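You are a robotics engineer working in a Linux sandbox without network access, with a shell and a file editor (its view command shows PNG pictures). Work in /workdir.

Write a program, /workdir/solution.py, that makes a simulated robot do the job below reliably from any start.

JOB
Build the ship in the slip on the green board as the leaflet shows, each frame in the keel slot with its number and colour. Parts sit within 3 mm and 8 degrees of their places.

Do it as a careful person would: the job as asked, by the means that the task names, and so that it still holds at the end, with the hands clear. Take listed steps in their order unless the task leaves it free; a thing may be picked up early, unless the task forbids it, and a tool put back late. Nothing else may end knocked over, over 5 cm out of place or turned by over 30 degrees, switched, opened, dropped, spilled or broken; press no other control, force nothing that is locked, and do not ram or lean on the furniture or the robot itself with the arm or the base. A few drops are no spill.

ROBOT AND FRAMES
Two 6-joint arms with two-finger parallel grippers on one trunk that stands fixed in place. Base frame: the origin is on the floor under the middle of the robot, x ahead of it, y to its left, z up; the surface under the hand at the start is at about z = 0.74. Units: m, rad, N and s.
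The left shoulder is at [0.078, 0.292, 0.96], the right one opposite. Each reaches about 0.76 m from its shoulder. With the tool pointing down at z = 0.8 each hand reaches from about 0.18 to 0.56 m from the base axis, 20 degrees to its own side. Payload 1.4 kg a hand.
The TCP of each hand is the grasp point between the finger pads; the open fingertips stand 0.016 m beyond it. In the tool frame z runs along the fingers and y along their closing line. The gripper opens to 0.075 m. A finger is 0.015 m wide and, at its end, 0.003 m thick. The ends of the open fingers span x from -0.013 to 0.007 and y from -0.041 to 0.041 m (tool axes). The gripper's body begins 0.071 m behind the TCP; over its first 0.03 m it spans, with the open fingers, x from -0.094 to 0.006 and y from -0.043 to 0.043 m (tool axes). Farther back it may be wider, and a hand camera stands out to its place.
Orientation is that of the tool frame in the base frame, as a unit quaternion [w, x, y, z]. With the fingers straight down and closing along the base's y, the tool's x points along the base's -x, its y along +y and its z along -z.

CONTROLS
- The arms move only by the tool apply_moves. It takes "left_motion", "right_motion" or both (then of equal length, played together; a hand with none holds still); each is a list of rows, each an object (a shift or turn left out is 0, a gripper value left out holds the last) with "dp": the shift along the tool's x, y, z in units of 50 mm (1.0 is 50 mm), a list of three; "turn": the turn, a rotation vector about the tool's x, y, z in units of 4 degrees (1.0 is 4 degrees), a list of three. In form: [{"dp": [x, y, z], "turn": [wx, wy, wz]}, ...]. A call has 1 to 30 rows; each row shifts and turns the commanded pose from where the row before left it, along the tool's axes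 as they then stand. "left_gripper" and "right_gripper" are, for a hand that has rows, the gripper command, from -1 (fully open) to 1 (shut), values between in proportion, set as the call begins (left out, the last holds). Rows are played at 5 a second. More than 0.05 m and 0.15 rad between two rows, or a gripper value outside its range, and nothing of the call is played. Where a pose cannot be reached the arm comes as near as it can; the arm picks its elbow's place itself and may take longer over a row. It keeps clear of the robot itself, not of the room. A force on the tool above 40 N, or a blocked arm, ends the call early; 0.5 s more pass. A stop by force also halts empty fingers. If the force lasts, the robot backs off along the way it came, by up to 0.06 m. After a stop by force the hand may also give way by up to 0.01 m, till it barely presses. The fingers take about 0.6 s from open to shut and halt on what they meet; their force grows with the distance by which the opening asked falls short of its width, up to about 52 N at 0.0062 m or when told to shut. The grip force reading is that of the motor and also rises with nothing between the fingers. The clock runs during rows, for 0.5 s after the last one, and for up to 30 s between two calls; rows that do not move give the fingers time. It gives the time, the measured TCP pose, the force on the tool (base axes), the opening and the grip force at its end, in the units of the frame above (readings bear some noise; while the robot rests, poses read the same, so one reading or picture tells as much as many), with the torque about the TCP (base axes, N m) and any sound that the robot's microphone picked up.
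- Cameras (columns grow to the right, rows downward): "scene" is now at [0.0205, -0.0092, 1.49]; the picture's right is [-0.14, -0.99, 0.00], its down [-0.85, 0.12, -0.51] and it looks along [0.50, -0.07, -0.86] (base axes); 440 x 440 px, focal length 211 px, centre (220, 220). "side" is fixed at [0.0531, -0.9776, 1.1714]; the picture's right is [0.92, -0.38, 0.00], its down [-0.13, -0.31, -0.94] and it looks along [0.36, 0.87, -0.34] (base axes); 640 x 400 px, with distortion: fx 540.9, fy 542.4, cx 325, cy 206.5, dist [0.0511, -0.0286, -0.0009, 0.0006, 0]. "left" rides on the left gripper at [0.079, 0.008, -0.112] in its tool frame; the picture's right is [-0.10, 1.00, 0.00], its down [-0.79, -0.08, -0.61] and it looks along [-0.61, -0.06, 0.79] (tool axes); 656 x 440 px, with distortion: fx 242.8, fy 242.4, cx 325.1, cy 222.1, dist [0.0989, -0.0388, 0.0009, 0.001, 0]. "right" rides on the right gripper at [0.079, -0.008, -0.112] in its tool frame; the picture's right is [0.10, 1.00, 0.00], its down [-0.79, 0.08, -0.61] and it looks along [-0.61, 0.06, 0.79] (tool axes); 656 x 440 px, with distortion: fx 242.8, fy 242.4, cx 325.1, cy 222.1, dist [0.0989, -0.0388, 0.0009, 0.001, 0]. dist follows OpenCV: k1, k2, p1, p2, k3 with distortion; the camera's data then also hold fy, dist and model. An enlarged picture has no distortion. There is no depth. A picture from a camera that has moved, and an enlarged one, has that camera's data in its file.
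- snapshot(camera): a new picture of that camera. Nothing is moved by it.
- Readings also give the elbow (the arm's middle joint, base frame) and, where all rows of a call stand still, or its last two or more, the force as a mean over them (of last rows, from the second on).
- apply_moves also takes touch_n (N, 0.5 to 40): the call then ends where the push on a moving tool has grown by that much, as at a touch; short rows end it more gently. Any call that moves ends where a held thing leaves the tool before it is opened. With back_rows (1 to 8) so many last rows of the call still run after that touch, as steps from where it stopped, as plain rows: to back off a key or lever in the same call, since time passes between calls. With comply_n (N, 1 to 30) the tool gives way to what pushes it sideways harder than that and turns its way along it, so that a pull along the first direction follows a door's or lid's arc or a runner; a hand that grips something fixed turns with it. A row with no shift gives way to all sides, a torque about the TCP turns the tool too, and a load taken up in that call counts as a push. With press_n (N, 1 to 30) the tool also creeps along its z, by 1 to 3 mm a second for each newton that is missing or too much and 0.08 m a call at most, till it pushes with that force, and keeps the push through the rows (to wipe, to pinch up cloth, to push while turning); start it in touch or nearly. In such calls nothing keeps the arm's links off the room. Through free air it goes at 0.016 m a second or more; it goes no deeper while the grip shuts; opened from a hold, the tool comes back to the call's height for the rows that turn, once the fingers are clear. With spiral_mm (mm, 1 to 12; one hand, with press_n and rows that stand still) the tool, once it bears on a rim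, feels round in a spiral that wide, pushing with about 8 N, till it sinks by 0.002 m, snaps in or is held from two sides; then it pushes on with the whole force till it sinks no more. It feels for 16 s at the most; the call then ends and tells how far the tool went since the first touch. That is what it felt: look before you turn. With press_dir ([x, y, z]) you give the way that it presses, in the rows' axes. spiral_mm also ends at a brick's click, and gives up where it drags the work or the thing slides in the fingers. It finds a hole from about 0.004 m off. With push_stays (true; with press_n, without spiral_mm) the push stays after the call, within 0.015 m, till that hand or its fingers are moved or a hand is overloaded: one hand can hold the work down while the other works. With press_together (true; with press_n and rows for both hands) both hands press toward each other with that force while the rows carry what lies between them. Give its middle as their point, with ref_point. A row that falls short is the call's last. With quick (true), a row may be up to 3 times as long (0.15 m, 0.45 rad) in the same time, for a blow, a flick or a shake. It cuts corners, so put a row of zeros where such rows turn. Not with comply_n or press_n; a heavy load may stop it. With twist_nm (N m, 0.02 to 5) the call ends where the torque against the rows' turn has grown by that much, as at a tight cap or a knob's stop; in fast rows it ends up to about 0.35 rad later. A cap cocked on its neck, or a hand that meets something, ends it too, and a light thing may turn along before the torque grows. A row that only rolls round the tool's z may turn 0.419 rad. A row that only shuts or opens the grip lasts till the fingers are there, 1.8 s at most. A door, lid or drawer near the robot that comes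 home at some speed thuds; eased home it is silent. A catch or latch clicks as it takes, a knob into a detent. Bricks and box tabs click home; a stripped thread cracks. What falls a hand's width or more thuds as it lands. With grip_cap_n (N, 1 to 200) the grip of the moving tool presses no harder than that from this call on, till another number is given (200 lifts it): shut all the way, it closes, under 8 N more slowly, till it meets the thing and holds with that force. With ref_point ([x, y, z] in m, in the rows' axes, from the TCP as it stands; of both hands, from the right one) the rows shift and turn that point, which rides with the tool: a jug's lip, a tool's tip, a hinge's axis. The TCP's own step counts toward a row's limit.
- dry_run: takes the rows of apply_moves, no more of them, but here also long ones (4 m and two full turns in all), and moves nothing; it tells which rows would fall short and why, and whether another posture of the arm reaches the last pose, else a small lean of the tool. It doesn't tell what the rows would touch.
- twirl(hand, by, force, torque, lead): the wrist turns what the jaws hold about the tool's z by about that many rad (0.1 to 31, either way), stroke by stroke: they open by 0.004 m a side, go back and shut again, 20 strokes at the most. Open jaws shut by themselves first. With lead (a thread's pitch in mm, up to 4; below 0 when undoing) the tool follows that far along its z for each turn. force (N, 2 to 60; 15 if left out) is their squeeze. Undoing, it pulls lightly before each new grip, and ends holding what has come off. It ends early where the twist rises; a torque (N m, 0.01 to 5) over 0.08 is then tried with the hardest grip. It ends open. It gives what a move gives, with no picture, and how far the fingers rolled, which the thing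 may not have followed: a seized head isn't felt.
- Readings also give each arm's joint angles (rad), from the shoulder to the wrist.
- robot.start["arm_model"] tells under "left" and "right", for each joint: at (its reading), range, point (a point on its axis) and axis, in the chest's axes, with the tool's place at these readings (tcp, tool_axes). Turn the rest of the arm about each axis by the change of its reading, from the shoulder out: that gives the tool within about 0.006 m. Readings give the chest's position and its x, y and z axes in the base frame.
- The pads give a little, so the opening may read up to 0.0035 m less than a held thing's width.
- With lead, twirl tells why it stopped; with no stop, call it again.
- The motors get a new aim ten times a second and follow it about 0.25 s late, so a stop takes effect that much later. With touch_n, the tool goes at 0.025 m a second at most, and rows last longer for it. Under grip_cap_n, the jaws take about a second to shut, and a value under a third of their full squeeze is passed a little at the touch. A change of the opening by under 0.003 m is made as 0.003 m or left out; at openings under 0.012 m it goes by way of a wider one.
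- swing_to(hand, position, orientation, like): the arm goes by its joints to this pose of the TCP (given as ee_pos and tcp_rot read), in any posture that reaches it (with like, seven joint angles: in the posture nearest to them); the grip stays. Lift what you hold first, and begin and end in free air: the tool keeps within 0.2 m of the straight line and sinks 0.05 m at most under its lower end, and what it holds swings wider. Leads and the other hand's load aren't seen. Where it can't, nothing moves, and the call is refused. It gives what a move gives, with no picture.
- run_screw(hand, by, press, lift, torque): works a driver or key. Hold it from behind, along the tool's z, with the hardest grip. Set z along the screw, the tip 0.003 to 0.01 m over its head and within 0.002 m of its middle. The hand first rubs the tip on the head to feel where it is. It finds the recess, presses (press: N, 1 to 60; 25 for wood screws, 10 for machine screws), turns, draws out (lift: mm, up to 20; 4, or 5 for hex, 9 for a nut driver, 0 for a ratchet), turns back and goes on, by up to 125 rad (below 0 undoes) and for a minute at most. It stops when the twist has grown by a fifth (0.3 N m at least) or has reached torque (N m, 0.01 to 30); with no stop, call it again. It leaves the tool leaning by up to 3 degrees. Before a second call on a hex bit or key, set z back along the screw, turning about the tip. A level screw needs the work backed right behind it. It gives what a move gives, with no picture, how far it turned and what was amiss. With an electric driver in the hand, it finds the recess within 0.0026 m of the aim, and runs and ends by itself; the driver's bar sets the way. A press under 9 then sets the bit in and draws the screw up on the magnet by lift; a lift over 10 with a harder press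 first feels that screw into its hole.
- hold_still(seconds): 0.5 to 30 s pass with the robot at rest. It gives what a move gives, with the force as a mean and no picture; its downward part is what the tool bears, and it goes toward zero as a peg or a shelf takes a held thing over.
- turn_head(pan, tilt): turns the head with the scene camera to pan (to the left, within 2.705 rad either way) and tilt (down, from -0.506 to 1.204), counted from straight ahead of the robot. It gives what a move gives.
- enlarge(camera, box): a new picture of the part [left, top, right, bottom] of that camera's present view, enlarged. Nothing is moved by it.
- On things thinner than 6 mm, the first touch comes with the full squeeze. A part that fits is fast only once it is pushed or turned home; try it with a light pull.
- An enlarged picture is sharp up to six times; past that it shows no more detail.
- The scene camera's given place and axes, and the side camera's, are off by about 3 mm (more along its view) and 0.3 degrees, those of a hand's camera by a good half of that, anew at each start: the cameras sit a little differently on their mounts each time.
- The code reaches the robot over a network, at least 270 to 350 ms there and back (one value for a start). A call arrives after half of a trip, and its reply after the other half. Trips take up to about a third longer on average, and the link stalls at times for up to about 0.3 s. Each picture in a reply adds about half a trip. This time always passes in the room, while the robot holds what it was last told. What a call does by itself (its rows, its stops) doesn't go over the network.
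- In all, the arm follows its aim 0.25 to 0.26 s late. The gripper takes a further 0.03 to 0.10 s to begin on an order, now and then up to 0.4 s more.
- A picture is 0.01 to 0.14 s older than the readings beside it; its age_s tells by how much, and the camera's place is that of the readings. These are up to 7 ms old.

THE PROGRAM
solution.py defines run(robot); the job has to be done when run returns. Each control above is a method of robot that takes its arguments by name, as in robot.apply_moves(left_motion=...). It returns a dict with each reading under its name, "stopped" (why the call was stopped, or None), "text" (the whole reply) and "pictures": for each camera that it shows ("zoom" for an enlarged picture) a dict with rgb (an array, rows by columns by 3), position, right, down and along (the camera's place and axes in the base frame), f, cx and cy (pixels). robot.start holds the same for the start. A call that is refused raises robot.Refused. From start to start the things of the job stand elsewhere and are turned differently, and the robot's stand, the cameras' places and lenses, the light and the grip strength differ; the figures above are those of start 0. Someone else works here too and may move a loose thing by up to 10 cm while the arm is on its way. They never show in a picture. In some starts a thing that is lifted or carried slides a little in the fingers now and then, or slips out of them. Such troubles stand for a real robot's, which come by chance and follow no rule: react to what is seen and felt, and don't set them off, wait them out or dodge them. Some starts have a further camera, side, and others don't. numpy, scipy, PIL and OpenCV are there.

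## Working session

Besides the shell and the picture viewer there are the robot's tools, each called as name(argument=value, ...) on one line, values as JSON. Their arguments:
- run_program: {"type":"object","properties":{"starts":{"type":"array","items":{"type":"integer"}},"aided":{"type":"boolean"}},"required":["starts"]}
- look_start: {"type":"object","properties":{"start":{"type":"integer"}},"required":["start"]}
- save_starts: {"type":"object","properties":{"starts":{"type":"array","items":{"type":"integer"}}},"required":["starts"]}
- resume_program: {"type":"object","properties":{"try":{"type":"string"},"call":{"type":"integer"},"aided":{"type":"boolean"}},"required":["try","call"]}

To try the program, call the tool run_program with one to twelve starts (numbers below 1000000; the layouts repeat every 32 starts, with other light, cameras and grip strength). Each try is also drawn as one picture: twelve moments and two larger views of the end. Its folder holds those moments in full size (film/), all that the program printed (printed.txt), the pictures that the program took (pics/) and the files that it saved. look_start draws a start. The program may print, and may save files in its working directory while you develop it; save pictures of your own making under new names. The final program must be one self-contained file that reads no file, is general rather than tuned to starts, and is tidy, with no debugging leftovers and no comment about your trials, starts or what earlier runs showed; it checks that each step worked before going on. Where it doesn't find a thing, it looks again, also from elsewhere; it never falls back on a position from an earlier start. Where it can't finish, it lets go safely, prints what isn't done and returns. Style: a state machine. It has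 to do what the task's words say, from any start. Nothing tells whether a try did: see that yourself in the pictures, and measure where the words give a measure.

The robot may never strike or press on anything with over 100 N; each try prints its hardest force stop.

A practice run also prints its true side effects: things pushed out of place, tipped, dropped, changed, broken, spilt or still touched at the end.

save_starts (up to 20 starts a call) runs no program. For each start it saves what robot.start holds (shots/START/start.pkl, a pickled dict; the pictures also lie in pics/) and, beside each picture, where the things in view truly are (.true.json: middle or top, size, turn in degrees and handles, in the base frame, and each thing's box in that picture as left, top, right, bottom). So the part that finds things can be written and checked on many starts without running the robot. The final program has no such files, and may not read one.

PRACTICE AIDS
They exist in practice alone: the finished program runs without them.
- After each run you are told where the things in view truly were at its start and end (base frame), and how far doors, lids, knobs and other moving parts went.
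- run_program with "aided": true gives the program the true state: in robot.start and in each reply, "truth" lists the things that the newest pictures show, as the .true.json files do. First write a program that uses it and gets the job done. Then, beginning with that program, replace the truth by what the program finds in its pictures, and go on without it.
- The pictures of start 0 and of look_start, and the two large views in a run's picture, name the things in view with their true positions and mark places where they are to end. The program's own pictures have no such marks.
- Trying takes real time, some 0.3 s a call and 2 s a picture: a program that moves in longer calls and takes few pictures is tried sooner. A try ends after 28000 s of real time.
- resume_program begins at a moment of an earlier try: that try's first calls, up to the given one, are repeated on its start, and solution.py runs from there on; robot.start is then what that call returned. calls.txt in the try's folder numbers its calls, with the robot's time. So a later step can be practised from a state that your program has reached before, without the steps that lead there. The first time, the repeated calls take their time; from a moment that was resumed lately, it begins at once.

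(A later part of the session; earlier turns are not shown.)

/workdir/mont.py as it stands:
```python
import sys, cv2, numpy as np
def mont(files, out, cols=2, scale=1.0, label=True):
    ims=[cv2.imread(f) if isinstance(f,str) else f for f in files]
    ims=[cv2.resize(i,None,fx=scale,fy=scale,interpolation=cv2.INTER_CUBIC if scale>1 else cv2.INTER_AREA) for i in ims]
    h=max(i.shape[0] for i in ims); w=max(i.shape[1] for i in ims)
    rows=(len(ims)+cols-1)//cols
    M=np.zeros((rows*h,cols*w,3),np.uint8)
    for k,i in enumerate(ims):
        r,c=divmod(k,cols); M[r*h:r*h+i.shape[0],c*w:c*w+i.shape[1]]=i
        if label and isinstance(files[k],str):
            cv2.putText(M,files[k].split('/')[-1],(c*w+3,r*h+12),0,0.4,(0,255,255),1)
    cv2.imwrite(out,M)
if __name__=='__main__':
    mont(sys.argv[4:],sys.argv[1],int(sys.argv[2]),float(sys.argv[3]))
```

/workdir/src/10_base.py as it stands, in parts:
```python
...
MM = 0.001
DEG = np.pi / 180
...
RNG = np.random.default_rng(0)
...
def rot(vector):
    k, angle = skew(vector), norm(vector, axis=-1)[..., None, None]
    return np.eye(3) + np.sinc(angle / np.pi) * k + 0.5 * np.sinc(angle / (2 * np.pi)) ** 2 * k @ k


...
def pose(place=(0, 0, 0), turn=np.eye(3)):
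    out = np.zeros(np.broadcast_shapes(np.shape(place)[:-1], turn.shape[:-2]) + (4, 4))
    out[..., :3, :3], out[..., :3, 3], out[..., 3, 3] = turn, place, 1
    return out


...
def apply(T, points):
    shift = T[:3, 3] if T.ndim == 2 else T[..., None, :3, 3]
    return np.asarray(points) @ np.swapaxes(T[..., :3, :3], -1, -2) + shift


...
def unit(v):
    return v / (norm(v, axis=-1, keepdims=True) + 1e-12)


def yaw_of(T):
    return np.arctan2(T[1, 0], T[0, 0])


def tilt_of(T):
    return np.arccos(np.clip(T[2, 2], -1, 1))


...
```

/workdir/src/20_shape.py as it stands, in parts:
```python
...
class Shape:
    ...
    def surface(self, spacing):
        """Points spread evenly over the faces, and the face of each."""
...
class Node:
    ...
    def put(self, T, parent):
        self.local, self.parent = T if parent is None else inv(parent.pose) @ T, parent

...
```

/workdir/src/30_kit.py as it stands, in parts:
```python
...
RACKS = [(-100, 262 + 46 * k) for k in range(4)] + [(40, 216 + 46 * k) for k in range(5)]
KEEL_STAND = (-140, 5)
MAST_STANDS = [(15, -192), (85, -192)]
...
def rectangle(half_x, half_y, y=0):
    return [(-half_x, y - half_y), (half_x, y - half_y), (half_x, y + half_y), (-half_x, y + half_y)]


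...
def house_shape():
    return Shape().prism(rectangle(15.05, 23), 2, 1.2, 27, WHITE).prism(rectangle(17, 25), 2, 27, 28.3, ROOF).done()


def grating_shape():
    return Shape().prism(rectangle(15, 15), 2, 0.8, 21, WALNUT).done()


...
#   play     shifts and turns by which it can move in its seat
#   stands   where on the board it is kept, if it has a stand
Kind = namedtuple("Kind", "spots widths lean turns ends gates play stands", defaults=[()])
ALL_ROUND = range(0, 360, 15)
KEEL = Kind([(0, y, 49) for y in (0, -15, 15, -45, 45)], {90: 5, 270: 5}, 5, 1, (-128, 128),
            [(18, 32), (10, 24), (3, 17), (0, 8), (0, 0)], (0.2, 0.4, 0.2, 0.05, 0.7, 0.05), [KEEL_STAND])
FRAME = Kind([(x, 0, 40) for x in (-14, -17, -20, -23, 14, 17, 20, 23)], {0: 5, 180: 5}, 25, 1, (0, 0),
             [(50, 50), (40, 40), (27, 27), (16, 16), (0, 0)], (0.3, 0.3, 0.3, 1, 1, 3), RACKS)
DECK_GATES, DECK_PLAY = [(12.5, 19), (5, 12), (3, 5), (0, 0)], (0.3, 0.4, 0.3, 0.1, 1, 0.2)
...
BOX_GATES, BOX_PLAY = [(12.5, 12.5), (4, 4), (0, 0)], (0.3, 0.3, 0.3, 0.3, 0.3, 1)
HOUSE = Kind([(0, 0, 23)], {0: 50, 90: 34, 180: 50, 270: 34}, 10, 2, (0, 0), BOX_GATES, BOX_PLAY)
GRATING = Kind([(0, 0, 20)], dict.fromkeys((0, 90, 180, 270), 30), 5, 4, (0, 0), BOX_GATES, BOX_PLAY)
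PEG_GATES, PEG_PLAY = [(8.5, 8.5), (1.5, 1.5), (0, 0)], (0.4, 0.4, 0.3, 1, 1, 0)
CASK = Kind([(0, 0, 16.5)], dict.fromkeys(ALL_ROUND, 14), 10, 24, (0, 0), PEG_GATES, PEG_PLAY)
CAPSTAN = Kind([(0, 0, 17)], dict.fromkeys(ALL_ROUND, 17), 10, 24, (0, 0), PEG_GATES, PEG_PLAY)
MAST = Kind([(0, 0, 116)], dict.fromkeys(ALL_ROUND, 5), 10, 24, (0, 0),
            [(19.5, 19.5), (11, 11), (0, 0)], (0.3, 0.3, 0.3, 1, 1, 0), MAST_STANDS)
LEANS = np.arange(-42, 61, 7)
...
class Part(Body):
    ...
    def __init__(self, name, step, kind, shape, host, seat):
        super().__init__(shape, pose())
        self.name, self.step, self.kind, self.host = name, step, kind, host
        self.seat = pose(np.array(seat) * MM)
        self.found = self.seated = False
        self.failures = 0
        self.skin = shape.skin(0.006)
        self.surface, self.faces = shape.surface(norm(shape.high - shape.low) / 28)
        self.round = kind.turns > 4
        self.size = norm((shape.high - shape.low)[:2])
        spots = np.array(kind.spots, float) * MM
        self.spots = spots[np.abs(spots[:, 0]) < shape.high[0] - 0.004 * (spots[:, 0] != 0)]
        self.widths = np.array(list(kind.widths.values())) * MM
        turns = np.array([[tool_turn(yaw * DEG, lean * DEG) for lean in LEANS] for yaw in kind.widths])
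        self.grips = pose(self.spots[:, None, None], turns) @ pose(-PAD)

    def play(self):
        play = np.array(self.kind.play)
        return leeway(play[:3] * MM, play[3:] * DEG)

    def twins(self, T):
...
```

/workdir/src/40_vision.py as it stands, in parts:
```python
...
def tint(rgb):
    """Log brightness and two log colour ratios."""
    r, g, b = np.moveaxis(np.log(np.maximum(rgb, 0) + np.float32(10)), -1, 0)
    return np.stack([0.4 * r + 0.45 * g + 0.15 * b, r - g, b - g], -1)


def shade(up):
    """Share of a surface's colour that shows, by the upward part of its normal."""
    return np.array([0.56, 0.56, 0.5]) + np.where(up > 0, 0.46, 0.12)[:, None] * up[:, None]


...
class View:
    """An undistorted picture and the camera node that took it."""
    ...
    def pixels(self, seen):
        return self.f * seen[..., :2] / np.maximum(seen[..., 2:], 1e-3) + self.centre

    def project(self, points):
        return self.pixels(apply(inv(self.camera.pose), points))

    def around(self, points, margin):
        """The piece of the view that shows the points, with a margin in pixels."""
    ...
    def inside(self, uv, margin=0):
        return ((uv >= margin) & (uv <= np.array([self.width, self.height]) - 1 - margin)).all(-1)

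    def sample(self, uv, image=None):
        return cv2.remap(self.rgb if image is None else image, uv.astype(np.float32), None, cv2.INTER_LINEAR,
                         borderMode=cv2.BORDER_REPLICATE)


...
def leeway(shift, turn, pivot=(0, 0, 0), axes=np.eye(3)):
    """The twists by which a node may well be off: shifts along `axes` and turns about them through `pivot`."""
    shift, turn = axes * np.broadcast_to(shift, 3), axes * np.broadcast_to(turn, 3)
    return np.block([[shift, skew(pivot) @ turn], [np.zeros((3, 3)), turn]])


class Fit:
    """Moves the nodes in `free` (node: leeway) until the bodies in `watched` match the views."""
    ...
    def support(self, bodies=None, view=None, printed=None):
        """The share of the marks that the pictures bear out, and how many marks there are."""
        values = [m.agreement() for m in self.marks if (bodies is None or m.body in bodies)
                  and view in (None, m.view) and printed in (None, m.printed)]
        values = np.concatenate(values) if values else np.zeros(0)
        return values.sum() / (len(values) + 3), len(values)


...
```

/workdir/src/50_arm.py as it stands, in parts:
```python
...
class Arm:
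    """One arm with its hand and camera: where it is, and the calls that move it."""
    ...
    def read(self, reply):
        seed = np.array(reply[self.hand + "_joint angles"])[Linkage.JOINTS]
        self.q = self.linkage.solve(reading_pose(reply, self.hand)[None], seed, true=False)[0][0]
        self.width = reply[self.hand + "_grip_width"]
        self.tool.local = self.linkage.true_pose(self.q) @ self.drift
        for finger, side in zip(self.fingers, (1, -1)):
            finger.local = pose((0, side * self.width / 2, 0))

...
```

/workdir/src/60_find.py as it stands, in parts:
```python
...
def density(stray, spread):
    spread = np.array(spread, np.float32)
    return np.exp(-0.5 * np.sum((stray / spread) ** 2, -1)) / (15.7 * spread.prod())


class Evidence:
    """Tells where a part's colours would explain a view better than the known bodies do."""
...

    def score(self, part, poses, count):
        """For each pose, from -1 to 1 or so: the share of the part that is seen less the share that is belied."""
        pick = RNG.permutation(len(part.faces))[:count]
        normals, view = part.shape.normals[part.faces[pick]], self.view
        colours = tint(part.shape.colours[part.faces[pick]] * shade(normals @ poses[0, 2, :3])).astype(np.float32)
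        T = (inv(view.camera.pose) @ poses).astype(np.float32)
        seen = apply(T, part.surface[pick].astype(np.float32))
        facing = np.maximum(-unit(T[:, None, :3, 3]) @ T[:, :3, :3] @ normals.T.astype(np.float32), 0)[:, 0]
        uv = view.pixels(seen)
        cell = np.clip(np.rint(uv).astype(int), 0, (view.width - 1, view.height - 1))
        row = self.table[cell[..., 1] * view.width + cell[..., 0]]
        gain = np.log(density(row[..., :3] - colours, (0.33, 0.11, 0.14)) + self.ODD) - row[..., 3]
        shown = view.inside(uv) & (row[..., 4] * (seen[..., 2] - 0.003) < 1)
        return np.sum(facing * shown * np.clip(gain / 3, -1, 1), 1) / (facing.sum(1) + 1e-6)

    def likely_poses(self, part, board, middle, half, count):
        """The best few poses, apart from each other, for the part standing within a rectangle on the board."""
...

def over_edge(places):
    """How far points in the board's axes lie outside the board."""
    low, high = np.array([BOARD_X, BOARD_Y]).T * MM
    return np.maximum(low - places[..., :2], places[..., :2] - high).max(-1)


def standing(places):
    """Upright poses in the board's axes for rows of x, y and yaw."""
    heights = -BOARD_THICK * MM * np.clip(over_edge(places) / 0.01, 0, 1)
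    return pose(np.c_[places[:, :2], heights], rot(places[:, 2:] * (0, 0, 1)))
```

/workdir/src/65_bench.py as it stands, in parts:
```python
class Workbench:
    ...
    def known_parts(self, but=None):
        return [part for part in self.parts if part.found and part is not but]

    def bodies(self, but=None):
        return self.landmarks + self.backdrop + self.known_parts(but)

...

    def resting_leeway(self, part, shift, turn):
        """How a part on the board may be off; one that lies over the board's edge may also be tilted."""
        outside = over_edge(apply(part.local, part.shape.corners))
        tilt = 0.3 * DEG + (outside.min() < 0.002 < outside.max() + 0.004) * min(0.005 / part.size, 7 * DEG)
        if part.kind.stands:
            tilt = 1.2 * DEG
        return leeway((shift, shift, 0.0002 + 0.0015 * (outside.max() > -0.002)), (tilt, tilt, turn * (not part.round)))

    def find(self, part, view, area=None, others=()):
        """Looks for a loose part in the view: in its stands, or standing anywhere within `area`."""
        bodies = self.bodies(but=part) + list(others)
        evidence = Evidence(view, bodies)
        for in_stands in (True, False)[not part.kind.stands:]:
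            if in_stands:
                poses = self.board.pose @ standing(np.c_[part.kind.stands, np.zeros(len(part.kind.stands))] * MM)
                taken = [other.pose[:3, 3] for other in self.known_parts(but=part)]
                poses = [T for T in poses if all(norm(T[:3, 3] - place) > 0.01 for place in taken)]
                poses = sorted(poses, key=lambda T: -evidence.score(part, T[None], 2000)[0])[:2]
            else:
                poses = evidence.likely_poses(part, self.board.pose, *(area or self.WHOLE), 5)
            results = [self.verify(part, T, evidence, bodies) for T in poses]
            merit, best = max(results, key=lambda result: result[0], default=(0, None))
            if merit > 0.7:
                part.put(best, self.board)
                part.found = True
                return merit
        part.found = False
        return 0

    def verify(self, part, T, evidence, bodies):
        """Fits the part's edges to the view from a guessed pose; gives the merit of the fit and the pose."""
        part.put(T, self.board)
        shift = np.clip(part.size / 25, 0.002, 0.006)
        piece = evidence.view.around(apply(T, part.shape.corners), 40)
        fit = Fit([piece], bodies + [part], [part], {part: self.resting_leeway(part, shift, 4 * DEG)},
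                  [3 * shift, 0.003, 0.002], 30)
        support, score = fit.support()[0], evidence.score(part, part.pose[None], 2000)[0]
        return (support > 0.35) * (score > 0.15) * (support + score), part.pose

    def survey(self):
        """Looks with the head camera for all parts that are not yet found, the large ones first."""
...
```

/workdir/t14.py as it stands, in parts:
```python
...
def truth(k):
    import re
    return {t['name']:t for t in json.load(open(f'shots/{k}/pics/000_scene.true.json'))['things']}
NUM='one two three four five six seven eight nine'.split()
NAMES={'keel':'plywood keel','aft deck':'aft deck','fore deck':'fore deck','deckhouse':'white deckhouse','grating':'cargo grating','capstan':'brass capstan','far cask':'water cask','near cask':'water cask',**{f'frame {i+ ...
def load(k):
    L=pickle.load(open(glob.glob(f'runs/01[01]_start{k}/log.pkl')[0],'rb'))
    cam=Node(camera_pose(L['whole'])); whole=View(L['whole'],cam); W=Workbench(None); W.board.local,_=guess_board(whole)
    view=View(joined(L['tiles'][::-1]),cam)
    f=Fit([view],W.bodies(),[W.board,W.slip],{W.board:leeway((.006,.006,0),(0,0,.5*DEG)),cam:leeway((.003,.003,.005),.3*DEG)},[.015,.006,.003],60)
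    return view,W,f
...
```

View /workdir/v/a.png

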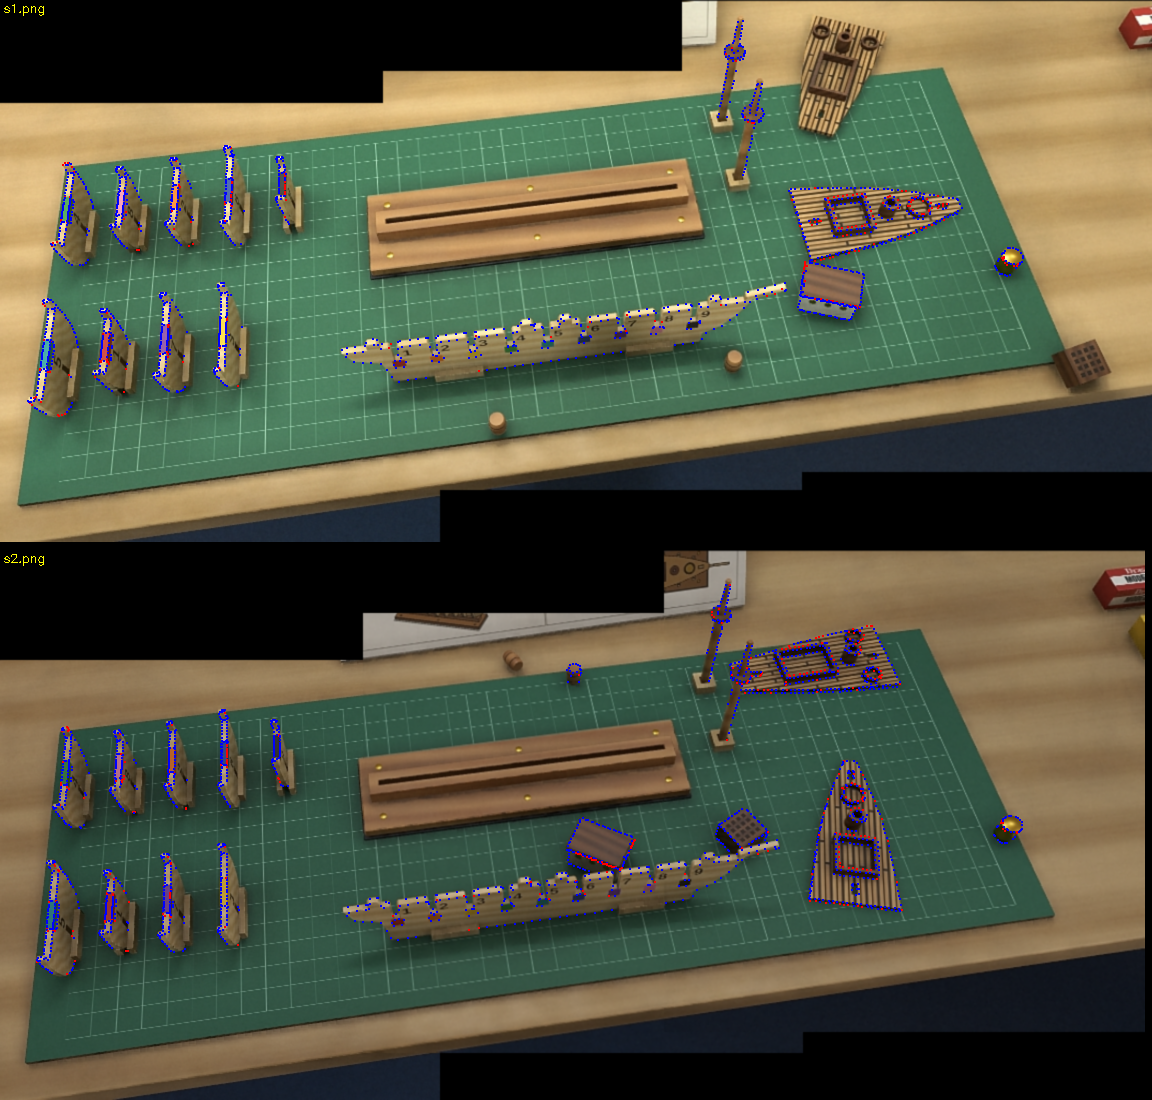

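```bash
cd /workdir && cat > t15.py <<'E'
from t14 import *
k=int(sys.argv[1]); view,W,f=load(k); tr=truth(k)
off=W.board.pose[:3,3]-(np.array(tr['plywood keel']['centre'])+(.14,.01,0)); off[2]=0
for p in sorted(W.parts,key=lambda part: (not part.kind.stands, -part.size)):
    if p.name in sys.argv[2:]:
        ev=Evidence(view,W.bodies(p)); t=tr[NAMES[p.name]]; print(p.name,t['tilt'],t['yaw'])
        for T in ev.likely_poses(p,W.board.pose,*W.WHOLE,5):
            s0=ev.score(p,T[None],2000)[0]; m,T2=W.verify(p,T,ev,W.bodies(p))
            f=Fit([view],W.bodies(p)+[p],[p],{},[.002])
            print('  ',(apply(T,p.shape.middle)-t['centre']-off)*1000,round(yaw_of(T)/DEG),round(s0,2),'->',(apply(T2,p.shape.middle)-t['centre']-off)*1000,round(tilt_of(T2)/DEG),round(m,2),f.support(),round(ev.score(p,T2[None],2000)[0],2))
    W.find(p,view)
E
python3 t15.py 1 "aft deck" grating;  python3 t15.py 10 "aft deck" "fore deck" grating
```

```text
aft deck 3 -29.0
   [-164.9     2.28   -0.05] -174 0.62 -> [-164.07   -2.83   -0.05] 0 0.99 (np.float64(0.36135385290224215), 329) 0.63
   [-207.19   52.87   -0.05] 57 0.52 -> [-204.66   48.29   -0.04] 0 0.0 (np.float64(0.19031567853640866), 322) 0.53
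   [-171.46   17.1    -0.05] 3 0.43 -> [-167.49   17.4    -0.05] 0 0.0 (np.float64(0.2507058103432109), 332) 0.43
   [-180.46   23.28   -0.05] -136 0.41 -> [-182.4    24.89   -0.05] 0 0.0 (np.float64(0.1411965916413073), 305) 0.39
   [-184.05   51.39   -0.05] -97 0.31 -> [-181.18   46.97   -0.06] 0 0.0 (np.float64(0.13699798755584433), 318) 0.28
grating 14 12.0
   [300.8  136.09   1.9 ] -122 0.89 -> [297.08 134.43   1.88] 0 0.0 (np.float64(0.06866327282947417), 57) 0.89
   [305.32 129.82   1.9 ] 77 0.88 -> [304.4  129.94   1.89] 0 0.0 (np.float64(0.2092115374282912), 55) 0.88
   [288.97 143.37   1.9 ] -117 0.89 -> [291.22 145.71   1.91] 0 0.0 (np.float64(0.18051038408516748), 57) 0.88
   [287.5 140.    1.9] 46 0.87 -> [286.03 142.07   1.88] 0 0.0 (np.float64(0.16645163893102316), 57) 0.84
   [305.78 132.02   1.9 ] -178 0.89 -> [305.21 131.33   1.9 ] 0 0.0 (np.float64(0.18156323469649935), 61) 0.89
aft deck 4 124.0
   [ 0.27 -6.23 -4.05] -145 0.37 -> [ 4.57 -3.03 -4.39] 3 0.99 (np.float64(0.5582037543292512), 284) 0.44
   [-19.5   19.65   0.95] 46 0.17 -> [-19.36  22.87   0.38] 2 0.0 (np.float64(0.26214819599463374), 288) 0.17
   [-255.21  -33.19    0.95] -23 0.08 -> [-252.46  -35.08    1.66] 5 0.0 (np.float64(0.3610812379235089), 337) 0.21
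   [-260.41  -52.18   -3.88] 164 0.08 -> [-256.46  -56.     -3.64] 2 0.0 (np.float64(0.2994253017628454), 288) 0.09
   [-11.82  57.66  -1.73] -12 0.09 -> [-4.01 66.08 -1.19] 1 0.0 (np.float64(0.13989082255825164), 312) 0.02
fore deck 4 83.0
   [ 0.64  8.15 -0.05] 169 0.36 -> [ 0.62 -1.5   0.35] 4 1.07 (np.float64(0.6455269743871899), 293) 0.43
   [  3.73 -13.05  -3.82] 1 0.21 -> [  0.23 -12.03  -4.04] 1 0.0 (np.float64(0.2849878174600055), 246) 0.17
   [ -6.48 -19.82  -5.05] -38 0.11 -> [ -1.31 -17.52  -5.1 ] 1 0.0 (np.float64(0.3185561215486691), 220) 0.13
   [-10.26 -64.27  -5.05] -17 0.03 -> [ -5.92 -63.11  -5.75] 3 0.0 (np.float64(0.35892203279997764), 252) 0.05
   [-105.34  119.76   -5.05] 78 0.01 -> [-109.79  119.46   -5.21] 0 0.0 (np.float64(0.07426241155255778), 163) 0.02
grating 13 69.0
   [ 2.33 -1.68 -1.43] -27 0.68 -> [ 2.98 -2.85 -2.22] 13 1.65 (np.float64(0.9233277396127372), 64) 0.73
   [ 2.18 -2.48 -1.83] -41 0.64 -> [ 3.87 -1.39 -2.22] 9 1.26 (np.float64(0.5781372085002604), 55) 0.69
   [-0.35 -1.68 -1.43] 163 0.65 -> [ 2.43 -2.29 -1.25] 13 1.67 (np.float64(0.9230673538883083), 62) 0.76
   [ 1.04 -0.24 -0.71] -7 0.58 -> [ 2.15 -2.04 -0.8 ] 13 1.63 (np.float64(0.9142563771049375), 66) 0.71
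   [ 6.84 -6.33 -3.1 ] -86 0.48 -> [ 4.34 -5.46 -4.05] 10 0.93 (np.float64(0.40652198514053495), 55) 0.57
```

```bash
cd /workdir && python3 - <<'E'
s=open('src/30_kit.py').read()
s=s.replace('''#   stands   where on the board it is kept, if it has a stand
Kind = namedtuple("Kind", "spots widths lean turns ends gates play stands", defaults=[()])''','''#   falls    turns about x and y that lay it on a side
#   stands   where on the board it is kept, if it has a stand
Kind = namedtuple("Kind", "spots widths lean turns ends gates play falls stands", defaults=[(), ()])''')
s=s.replace("0.05), [KEEL_STAND])","0.05),\n            [(0, 90), (0, -90)], [KEEL_STAND])")
s=s.replace("1, 1, 3), RACKS)","1, 1, 3), [(90, 0), (-90, 0)], RACKS)")
s=s.replace("1, 1, 0), MAST_STANDS)","1, 1, 0), [(87.2, 0)], MAST_STANDS)")
s=s.replace("10, 2, (0, 0), BOX_GATES, BOX_PLAY)","10, 2, (0, 0), BOX_GATES, BOX_PLAY,\n             [(86, 0), (0, 86)])")
s=s.replace("5, 4, (0, 0), BOX_GATES, BOX_PLAY)","5, 4, (0, 0), BOX_GATES, BOX_PLAY, [(90, 0)])")
s=s.replace("PEG_GATES, PEG_PLAY)","PEG_GATES, PEG_PLAY, [(90, 0)])")
s=s.replace("        spots = np.array(kind.spots, float) * MM\n","""        tipped = rot(np.array([(0, 0, 0)] + [(*fall, 0) for fall in kind.falls]) * DEG)
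        places = -(tipped @ shape.middle) * (1, 1, 0) - (shape.points @ tipped[:, 2].T).min(0)[:, None] * (0, 0, 1)
        self.rests = pose(places, tipped)
        spots = np.array(kind.spots, float) * MM
""")
s=s.replace('''    def play(self):
        play = np.array(self.kind.play)
        return leeway(play[:3] * MM, play[3:] * DEG)
''','''    def leeway(self, shift, turn, pivot, axes=np.eye(3)):
        """Like the plain leeway, but without the spin of a round part, which no picture shows."""
        return leeway(shift, turn, pivot, axes) * np.r_[1, 1, 1, 1, 1, not self.round][:, None]

    def play(self):
        play = np.array(self.kind.play)
        return leeway(play[:3] * MM, play[3:] * DEG)
''')
s=s.replace("rectangle(15.05, 23), 2, 1.2, 27","rectangle(15.05, 23), 2, 0.6, 27").replace("rectangle(15, 15), 2, 0.8, 21","rectangle(15, 15), 2, 0.5, 21")
open('src/30_kit.py','w').write(s)

s=open('src/60_find.py').read()
a=s.index("    def score(self"); b=s.index("def over_edge")
s=s[:a]+'''    def gains(self, uv, colours):
        view = self.view
        cell = np.clip(np.rint(uv).astype(int), 0, (view.width - 1, view.height - 1))
        row = self.table[cell[..., 1] * view.width + cell[..., 0]]
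        gain = np.log(density(row[..., :3] - colours, (0.33, 0.11, 0.14)) + self.ODD) - row[..., 3]
        return np.clip(gain / 3, -1, 1) * view.inside(uv), row[..., 4]

    def score(self, part, poses, count):
        """For each pose, the share of the part that is seen, less what is belied or runs on beyond it."""
        shape, view, pick = part.shape, self.view, RNG.permutation(len(part.faces))[:count]
        normals = shape.normals[part.faces[pick]]
        colours = tint(shape.colours[part.faces[pick]] * shade(normals @ poses[0, 2, :3])).astype(np.float32)
        T = (inv(view.camera.pose) @ poses).astype(np.float32)
        seen, middle = apply(T, part.surface[pick].astype(np.float32)), apply(T, shape.middle[None])
        facing = np.maximum(-unit(middle) @ T[:, :3, :3] @ normals.T, 0)[:, 0]
        gains, nearness = self.gains(view.pixels(seen), colours)
        shown = nearness * (seen[..., 2] - 0.003) < 1
        angles = np.arange(12) * np.pi / 6
        ring = 0.55 * norm(shape.high - shape.low) * np.c_[np.cos(angles), np.sin(angles), np.zeros(12)]
        beyond = np.maximum(self.gains(view.pixels(middle + ring), colours.mean(0))[0], 0).mean(1)
        return np.sum(facing * shown * gains, 1) / (facing.sum(1) + 1e-6) - 0.7 * beyond

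    def likely_poses(self, part, rest, board, middle, half, count):
        """The best few poses, apart from each other, for the part resting within a rectangle on the board."""
        size, turns = part.size, part.kind.turns if tilt_of(rest) < 0.1 else 1
        tries = int(np.prod(half) / min(size, 0.1) ** 2 * 4000 / np.clip(turns, 0.1 / size, 16)) + 200
        places = np.c_[middle + half * RNG.uniform(-1, 1, (tries, 2)), RNG.uniform(-np.pi, np.pi, tries)]
        lots = np.array_split(places, 1 + tries // 4000)
        places = places[np.argsort(-np.concatenate([self.score(part, board @ standing(lot) @ rest, 60) for lot in lots]))[:80]]
        for wobble in (1, 0.6, 0.3):
            shifts = RNG.normal(0, wobble * np.array([size / 20, size / 20, min(0.015 / size, 0.4)]), (12, 80, 3))
            shifts[0] = 0
            scores = self.score(part, board @ standing((places + shifts).reshape(-1, 3)) @ rest, 300).reshape(12, 80)
            places, scores = (places + shifts)[scores.argmax(0), np.arange(80)], scores.max(0)
        best = []
        for index in np.argsort(-scores):
            gaps = places[best] - places[index]
            if ((norm(gaps[:, :2], axis=1) > size / 4) | ((np.cos(gaps[:, 2] * turns) < 0.8) & (turns <= 4))).all():
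                best.append(index)
        return board @ standing(places[best[:count]]) @ rest


'''+s[b:]
open('src/60_find.py','w').write(s)

s=open('src/65_bench.py').read()
a=s.index("    def resting_leeway")
s=s[:a]+'''    def resting_leeway(self, part, shift, turn):
        """How a part on the board may be off; one that lies over the board's edge may also be tilted."""
        outside = over_edge(apply(part.local, part.shape.corners))
        tilt = 0.3 * DEG + (outside.min() < 0.002 < outside.max() + 0.004) * min(0.005 / part.size, 7 * DEG)
        pivot = part.shape.middle
        if part.kind.stands and tilt_of(part.pose) < 0.5:
            tilt, pivot = 1.2 * DEG, np.zeros(3)
        sink = 0.0002 + 0.0015 * (outside.max() > -0.002)
        return part.leeway((shift, shift, sink), (tilt, tilt, turn), pivot, part.pose[:3, :3].T)

    def guesses(self, part, evidence, area, fallen):
        """Yields lots of poses that the part may have: in a free stand, upright, and on a side."""
        if part.kind.stands:
            poses = self.board.pose @ standing(np.c_[part.kind.stands, np.zeros(len(part.kind.stands))] * MM)
            taken = [other.pose[:3, 3] for other in self.known_parts(but=part)]
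            poses = [T for T in poses if all(norm(T[:3, 3] - place) > 0.01 for place in taken)]
            yield sorted(poses, key=lambda T: -evidence.score(part, T[None], 2000)[0])[:2]
        for rest in part.rests if fallen else part.rests[:not part.kind.stands]:
            yield evidence.likely_poses(part, rest, self.board.pose, *area, 5)

    def find(self, part, view, area=WHOLE, others=(), doubtful=True):
        """Looks for a loose part in the view. A doubtful or fallen find counts only if `doubtful` says so."""
        bodies = self.bodies(but=part) + list(others)
        evidence, results = Evidence(view, bodies), [(0, part.pose)]
        for poses in self.guesses(part, evidence, area, doubtful):
            results += [self.verify(part, T, evidence, bodies) for T in poses]
            if max(merit for merit, _ in results) > 1.2:
                break
        merit, best = max(results, key=lambda result: result[0])
        part.put(best, self.board)
        part.found = merit > (0.7 if doubtful else 1.2)
        return merit

    def verify(self, part, T, evidence, bodies):
        """Fits the part's edges to the view from a guessed pose; gives the merit of the fit and the pose."""
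        part.put(T, self.board)
        shift = np.clip(part.size / 25, 0.002, 0.006)
        piece = evidence.view.around(apply(T, part.shape.corners), 40)
        free = {part: self.resting_leeway(part, shift, np.clip(0.004 / part.size, 3 * DEG, 10 * DEG))}
        fit = Fit([piece], bodies + [part], [part], free, [3 * shift, 0.003, 0.002], 30)
        support, score = fit.support()[0], evidence.score(part, part.pose[None], 2000)[0]
        return (support > 0.42) * (score > 0.1) * (support + score), part.pose

    def survey(self, view):
        """Looks in the view for all parts that are not yet found, the large ones first."""
        for doubtful in (False, True):
            for part in sorted(self.parts, key=lambda part: (not part.kind.stands, -part.size)):
                if not part.found:
                    self.find(part, view, doubtful=doubtful)

'''
open('src/65_bench.py','w').write(s)
s=open('t14.py').read()
a=s.index("    for p in sorted"); b=s.index("    print(k")
s=s[:a]+'''    M={}; f0=W.find
    def ff(p,*a,**k): M[p]=f0(p,*a,**k); return M[p]
    W.find=ff; W.survey(view)
    for p in W.parts:
        m=M[p]; t=tr.get(NAMES.get(p.name)); err=norm(apply(p.pose,p.shape.middle)-t['centre']-off)*1000 if t and 'cask' not in p.name else 0
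        if m<1.2 or err>3 or tilt_of(p.pose)>.1: out.append(f"{p.name}:{m:.2f}"+(f'({err:.0f}mm)' if err>3 and m else '')+(f' tilt{tilt_of(p.pose)/DEG:.0f}' if tilt_of(p.pose)>.1 else '')+';')
'''+s[b:]
open('t14.py','w').write(s)
E
(python3 t14.py 0 1 2 3 4 5 6 7 > v/o1.txt 2>&1 & python3 t14.py 8 9 10 11 12 13 14 15 > v/o2.txt 2>&1; wait; cat v/o1.txt v/o2.txt)
```

```text
0 0.75 0.84 11s 
1 0.74 0.83 16s aft deck:1.00(7mm); grating:1.49(4mm) tilt13; capstan:1.16;
2 0.72 0.81 16s near cask:1.00 tilt90;
3 0.74 0.85 14s 
4 0.75 0.86 20s frame 1:1.04; aft deck:1.03(5mm); fore deck:1.12(5mm); fore mast:1.11;
5 0.74 0.86 18s frame 1:1.09; aft deck:1.17; capstan:1.10;
6 0.72 0.80 21s frame 6:1.15; frame 9:1.19; aft deck:1.13; fore mast:1.13;
7 0.75 0.83 25s frame 1:1.06; frame 9:1.18; deckhouse:0.92(72mm) tilt86; capstan:1.08;
8 0.75 0.76 19s frame 1:0.95; near cask:1.04;
9 0.75 0.83 15s frame 1:1.08;
10 0.75 0.84 13s aft deck:1.01(7mm); fore deck:1.02; grating:1.64(5mm) tilt13;
11 0.73 0.81 15s near cask:1.11;
12 0.77 0.87 19s frame 1:1.14; grating:1.66(4mm) tilt10; near cask:0.95;
13 0.71 0.82 13s deckhouse:1.10(4mm) tilt12; grating:1.52(5mm) tilt9;
14 0.71 0.83 23s frame 9:1.20; fore deck:1.07; near cask:0.99; fore mast:1.16;
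15 0.77 0.84 16s fore deck:1.14; grating:1.60(4mm) tilt12; capstan:1.40(5mm); fore mast:0.90;
```

```bash
cd /workdir && cat > t16.py <<'E'
from dev import *
class R: pass
st,log=pickle.load(open('runs/007_start1/log.pkl','rb')); r=R(); r.start=st
ims=[]
for i in (19,22,25,28):
    tag,cmd,rep,p=log[i]; a=Arm(r,'right'); a.read(rep); print(tag,a.width,p['f'],p['cx'],p['cy'])
    v=View(p,a.camera); im=p['rgb'][:,:,::-1].copy()
    for f in a.fingers:
        for e in f.shape.edges:
            uv=v.project(apply(f.pose,[e[:3],e[3:6]])); cv2.line(im,*[tuple(np.rint(x*8).astype(int)) for x in uv],(0,255,255),1,cv2.LINE_AA,3)
    ims+=[p['rgb'][:,:,::-1].copy(),im]
mont(ims[:2]+ims[-2:],'v/a.png',2)
E
python3 t16.py
```

```text
Traceback (most recent call last):
  File "/workdir/t16.py", line 6, in <module>
    tag,cmd,rep,p=log[i]; a=Arm(r,'right'); a.read(rep); print(tag,a.width,p['f'],p['cx'],p['cy'])
                                                                           ~^^^^^
TypeError: list indices must be integers or slices, not str
```

View /workdir/v/a.png

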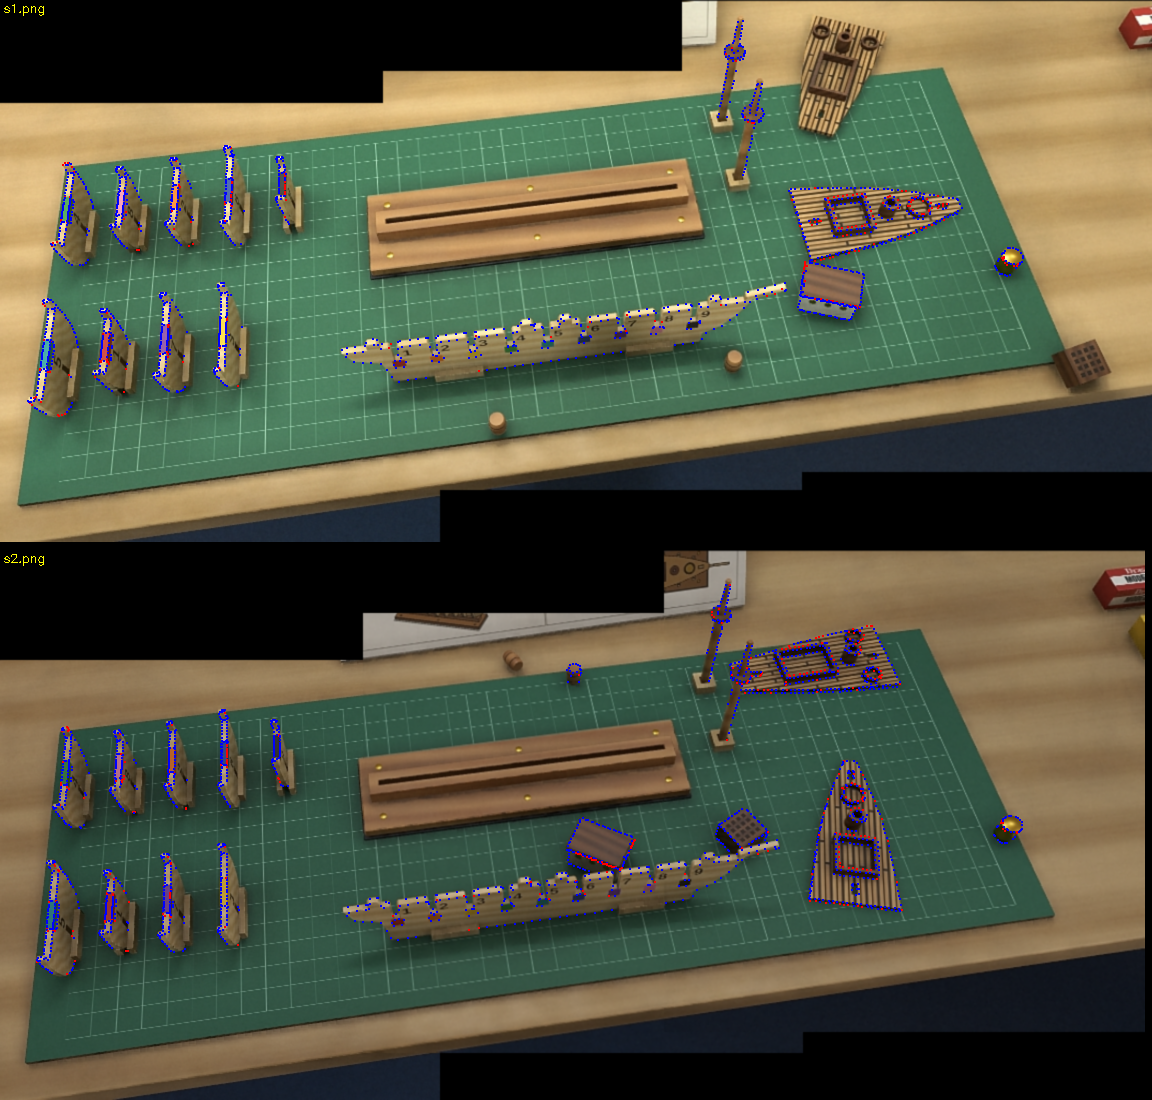

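```bash
cd /workdir && sed -i 's/tag,cmd,rep,p=log\[i\];/tag,cmd,rep,ps=log[i]; p=ps[0]; p=p.get("pictures",{}).get("zoom",p);/' t16.py && python3 - <<'E'
import pickle
st,log=pickle.load(open('/workdir/runs/007_start1/log.pkl','rb'))
for i in (19,22,25,28): print(log[i][0],len(log[i][3]),[list(x)[:9] for x in log[i][3]])
E
python3 t16.py
```

```text
own 2 [['position', 'right', 'down', 'along', 'f', 'cx', 'cy', 'age_s', 'rgb'], ['position', 'right', 'down', 'along', 'f', 'cx', 'cy', 'age_s', 'rgb']]
own 2 [['position', 'right', 'down', 'along', 'f', 'cx', 'cy', 'age_s', 'rgb'], ['position', 'right', 'down', 'along', 'f', 'cx', 'cy', 'age_s', 'rgb']]
own 2 [['position', 'right', 'down', 'along', 'f', 'cx', 'cy', 'age_s', 'rgb'], ['position', 'right', 'down', 'along', 'f', 'cx', 'cy', 'age_s', 'rgb']]
own 2 [['position', 'right', 'down', 'along', 'f', 'cx', 'cy', 'age_s', 'rgb'], ['position', 'right', 'down', 'along', 'f', 'cx', 'cy', 'age_s', 'rgb']]
own 0.075 232.3 324.8 227.8
own 0.0 232.3 324.8 227.8
own 0.075 232.3 324.8 227.8
own 0.075 232.3 324.8 227.8
```

```bash
cd /workdir && sed -i 's/p=ps\[0\];/p=ps[1];/; s/mont(ims\[:2\]+ims\[-2:\]/mont(ims[:4]/' t16.py && python3 t16.py
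```

```text
own 0.075 733.6 325.7 237.1
own 0.0 737.4 331.4 253.5
own 0.075 737.1 328.5 244.5
own 0.075 733.6 328.5 254.7
```

View /workdir/v/a.png

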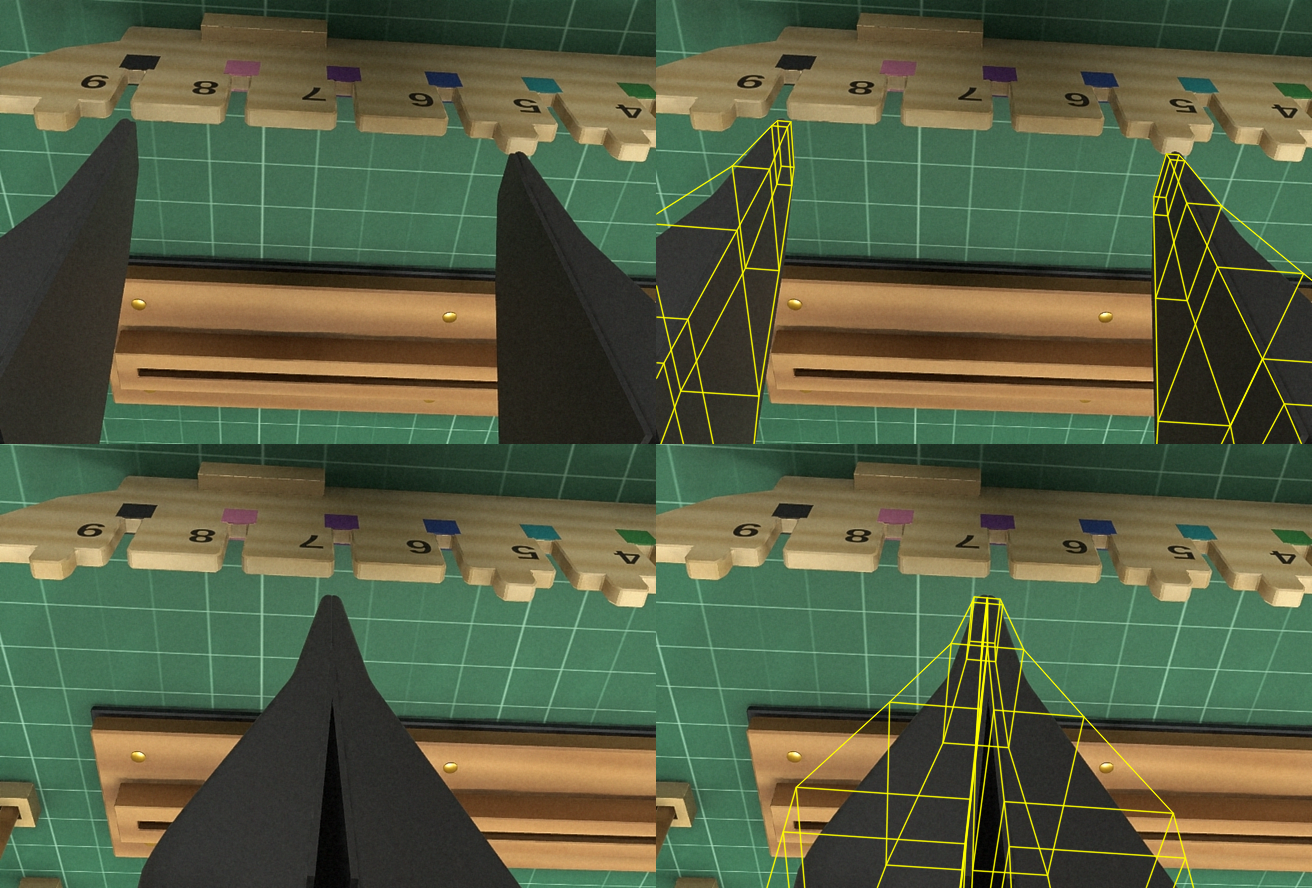

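```bash
cd /workdir && cat > t17.py <<'E'
from dev import *
class R: pass
st,log=pickle.load(open('runs/007_start1/log.pkl','rb')); r=R(); r.start=st
tag,cmd,rep,ps=log[22]; a=Arm(r,'right'); a.read(rep); p=ps[1]; v=View(p,a.camera); C=a.camera.local
for z in (17,16,15,14,12,8,4,0,-4,-8,-12,-16,-20,-25,-30,-35,-40,-45):
    ys=np.arange(-30,30,.05); P=np.c_[np.full(len(ys),6.5),ys,np.full(len(ys),z)]*MM
    uv=v.pixels(apply(inv(C),P)); c=v.sample(uv[None])[0]; dark=(c.max(1)<72)&(np.abs(c[:,1]-c[:,0])<14)&v.inside(uv)
    m=len(ys)//2
    if dark[m]:
        lo=m-np.argmin(dark[m::-1]); hi=m+np.argmin(dark[m:]); print(z,round((ys[hi]-ys[lo])/2,2),round((ys[hi]+ys[lo])/2,2))
# start pictures: tip offsets
E
python3 t17.py
```

```text
15 1.55 0.0
14 1.93 0.03
12 2.3 0.0
8 2.98 0.03
4 3.7 0.0
0 4.43 0.03
-4 5.1 0.05
-8 5.83 0.03
-12 6.7 0.1
-16 8.3 0.1
-20 10.03 0.13
-25 6.25 6.25
-30 14.05 0.1
-35 16.2 0.1
-40 18.4 0.1
-45 20.48 0.23
```

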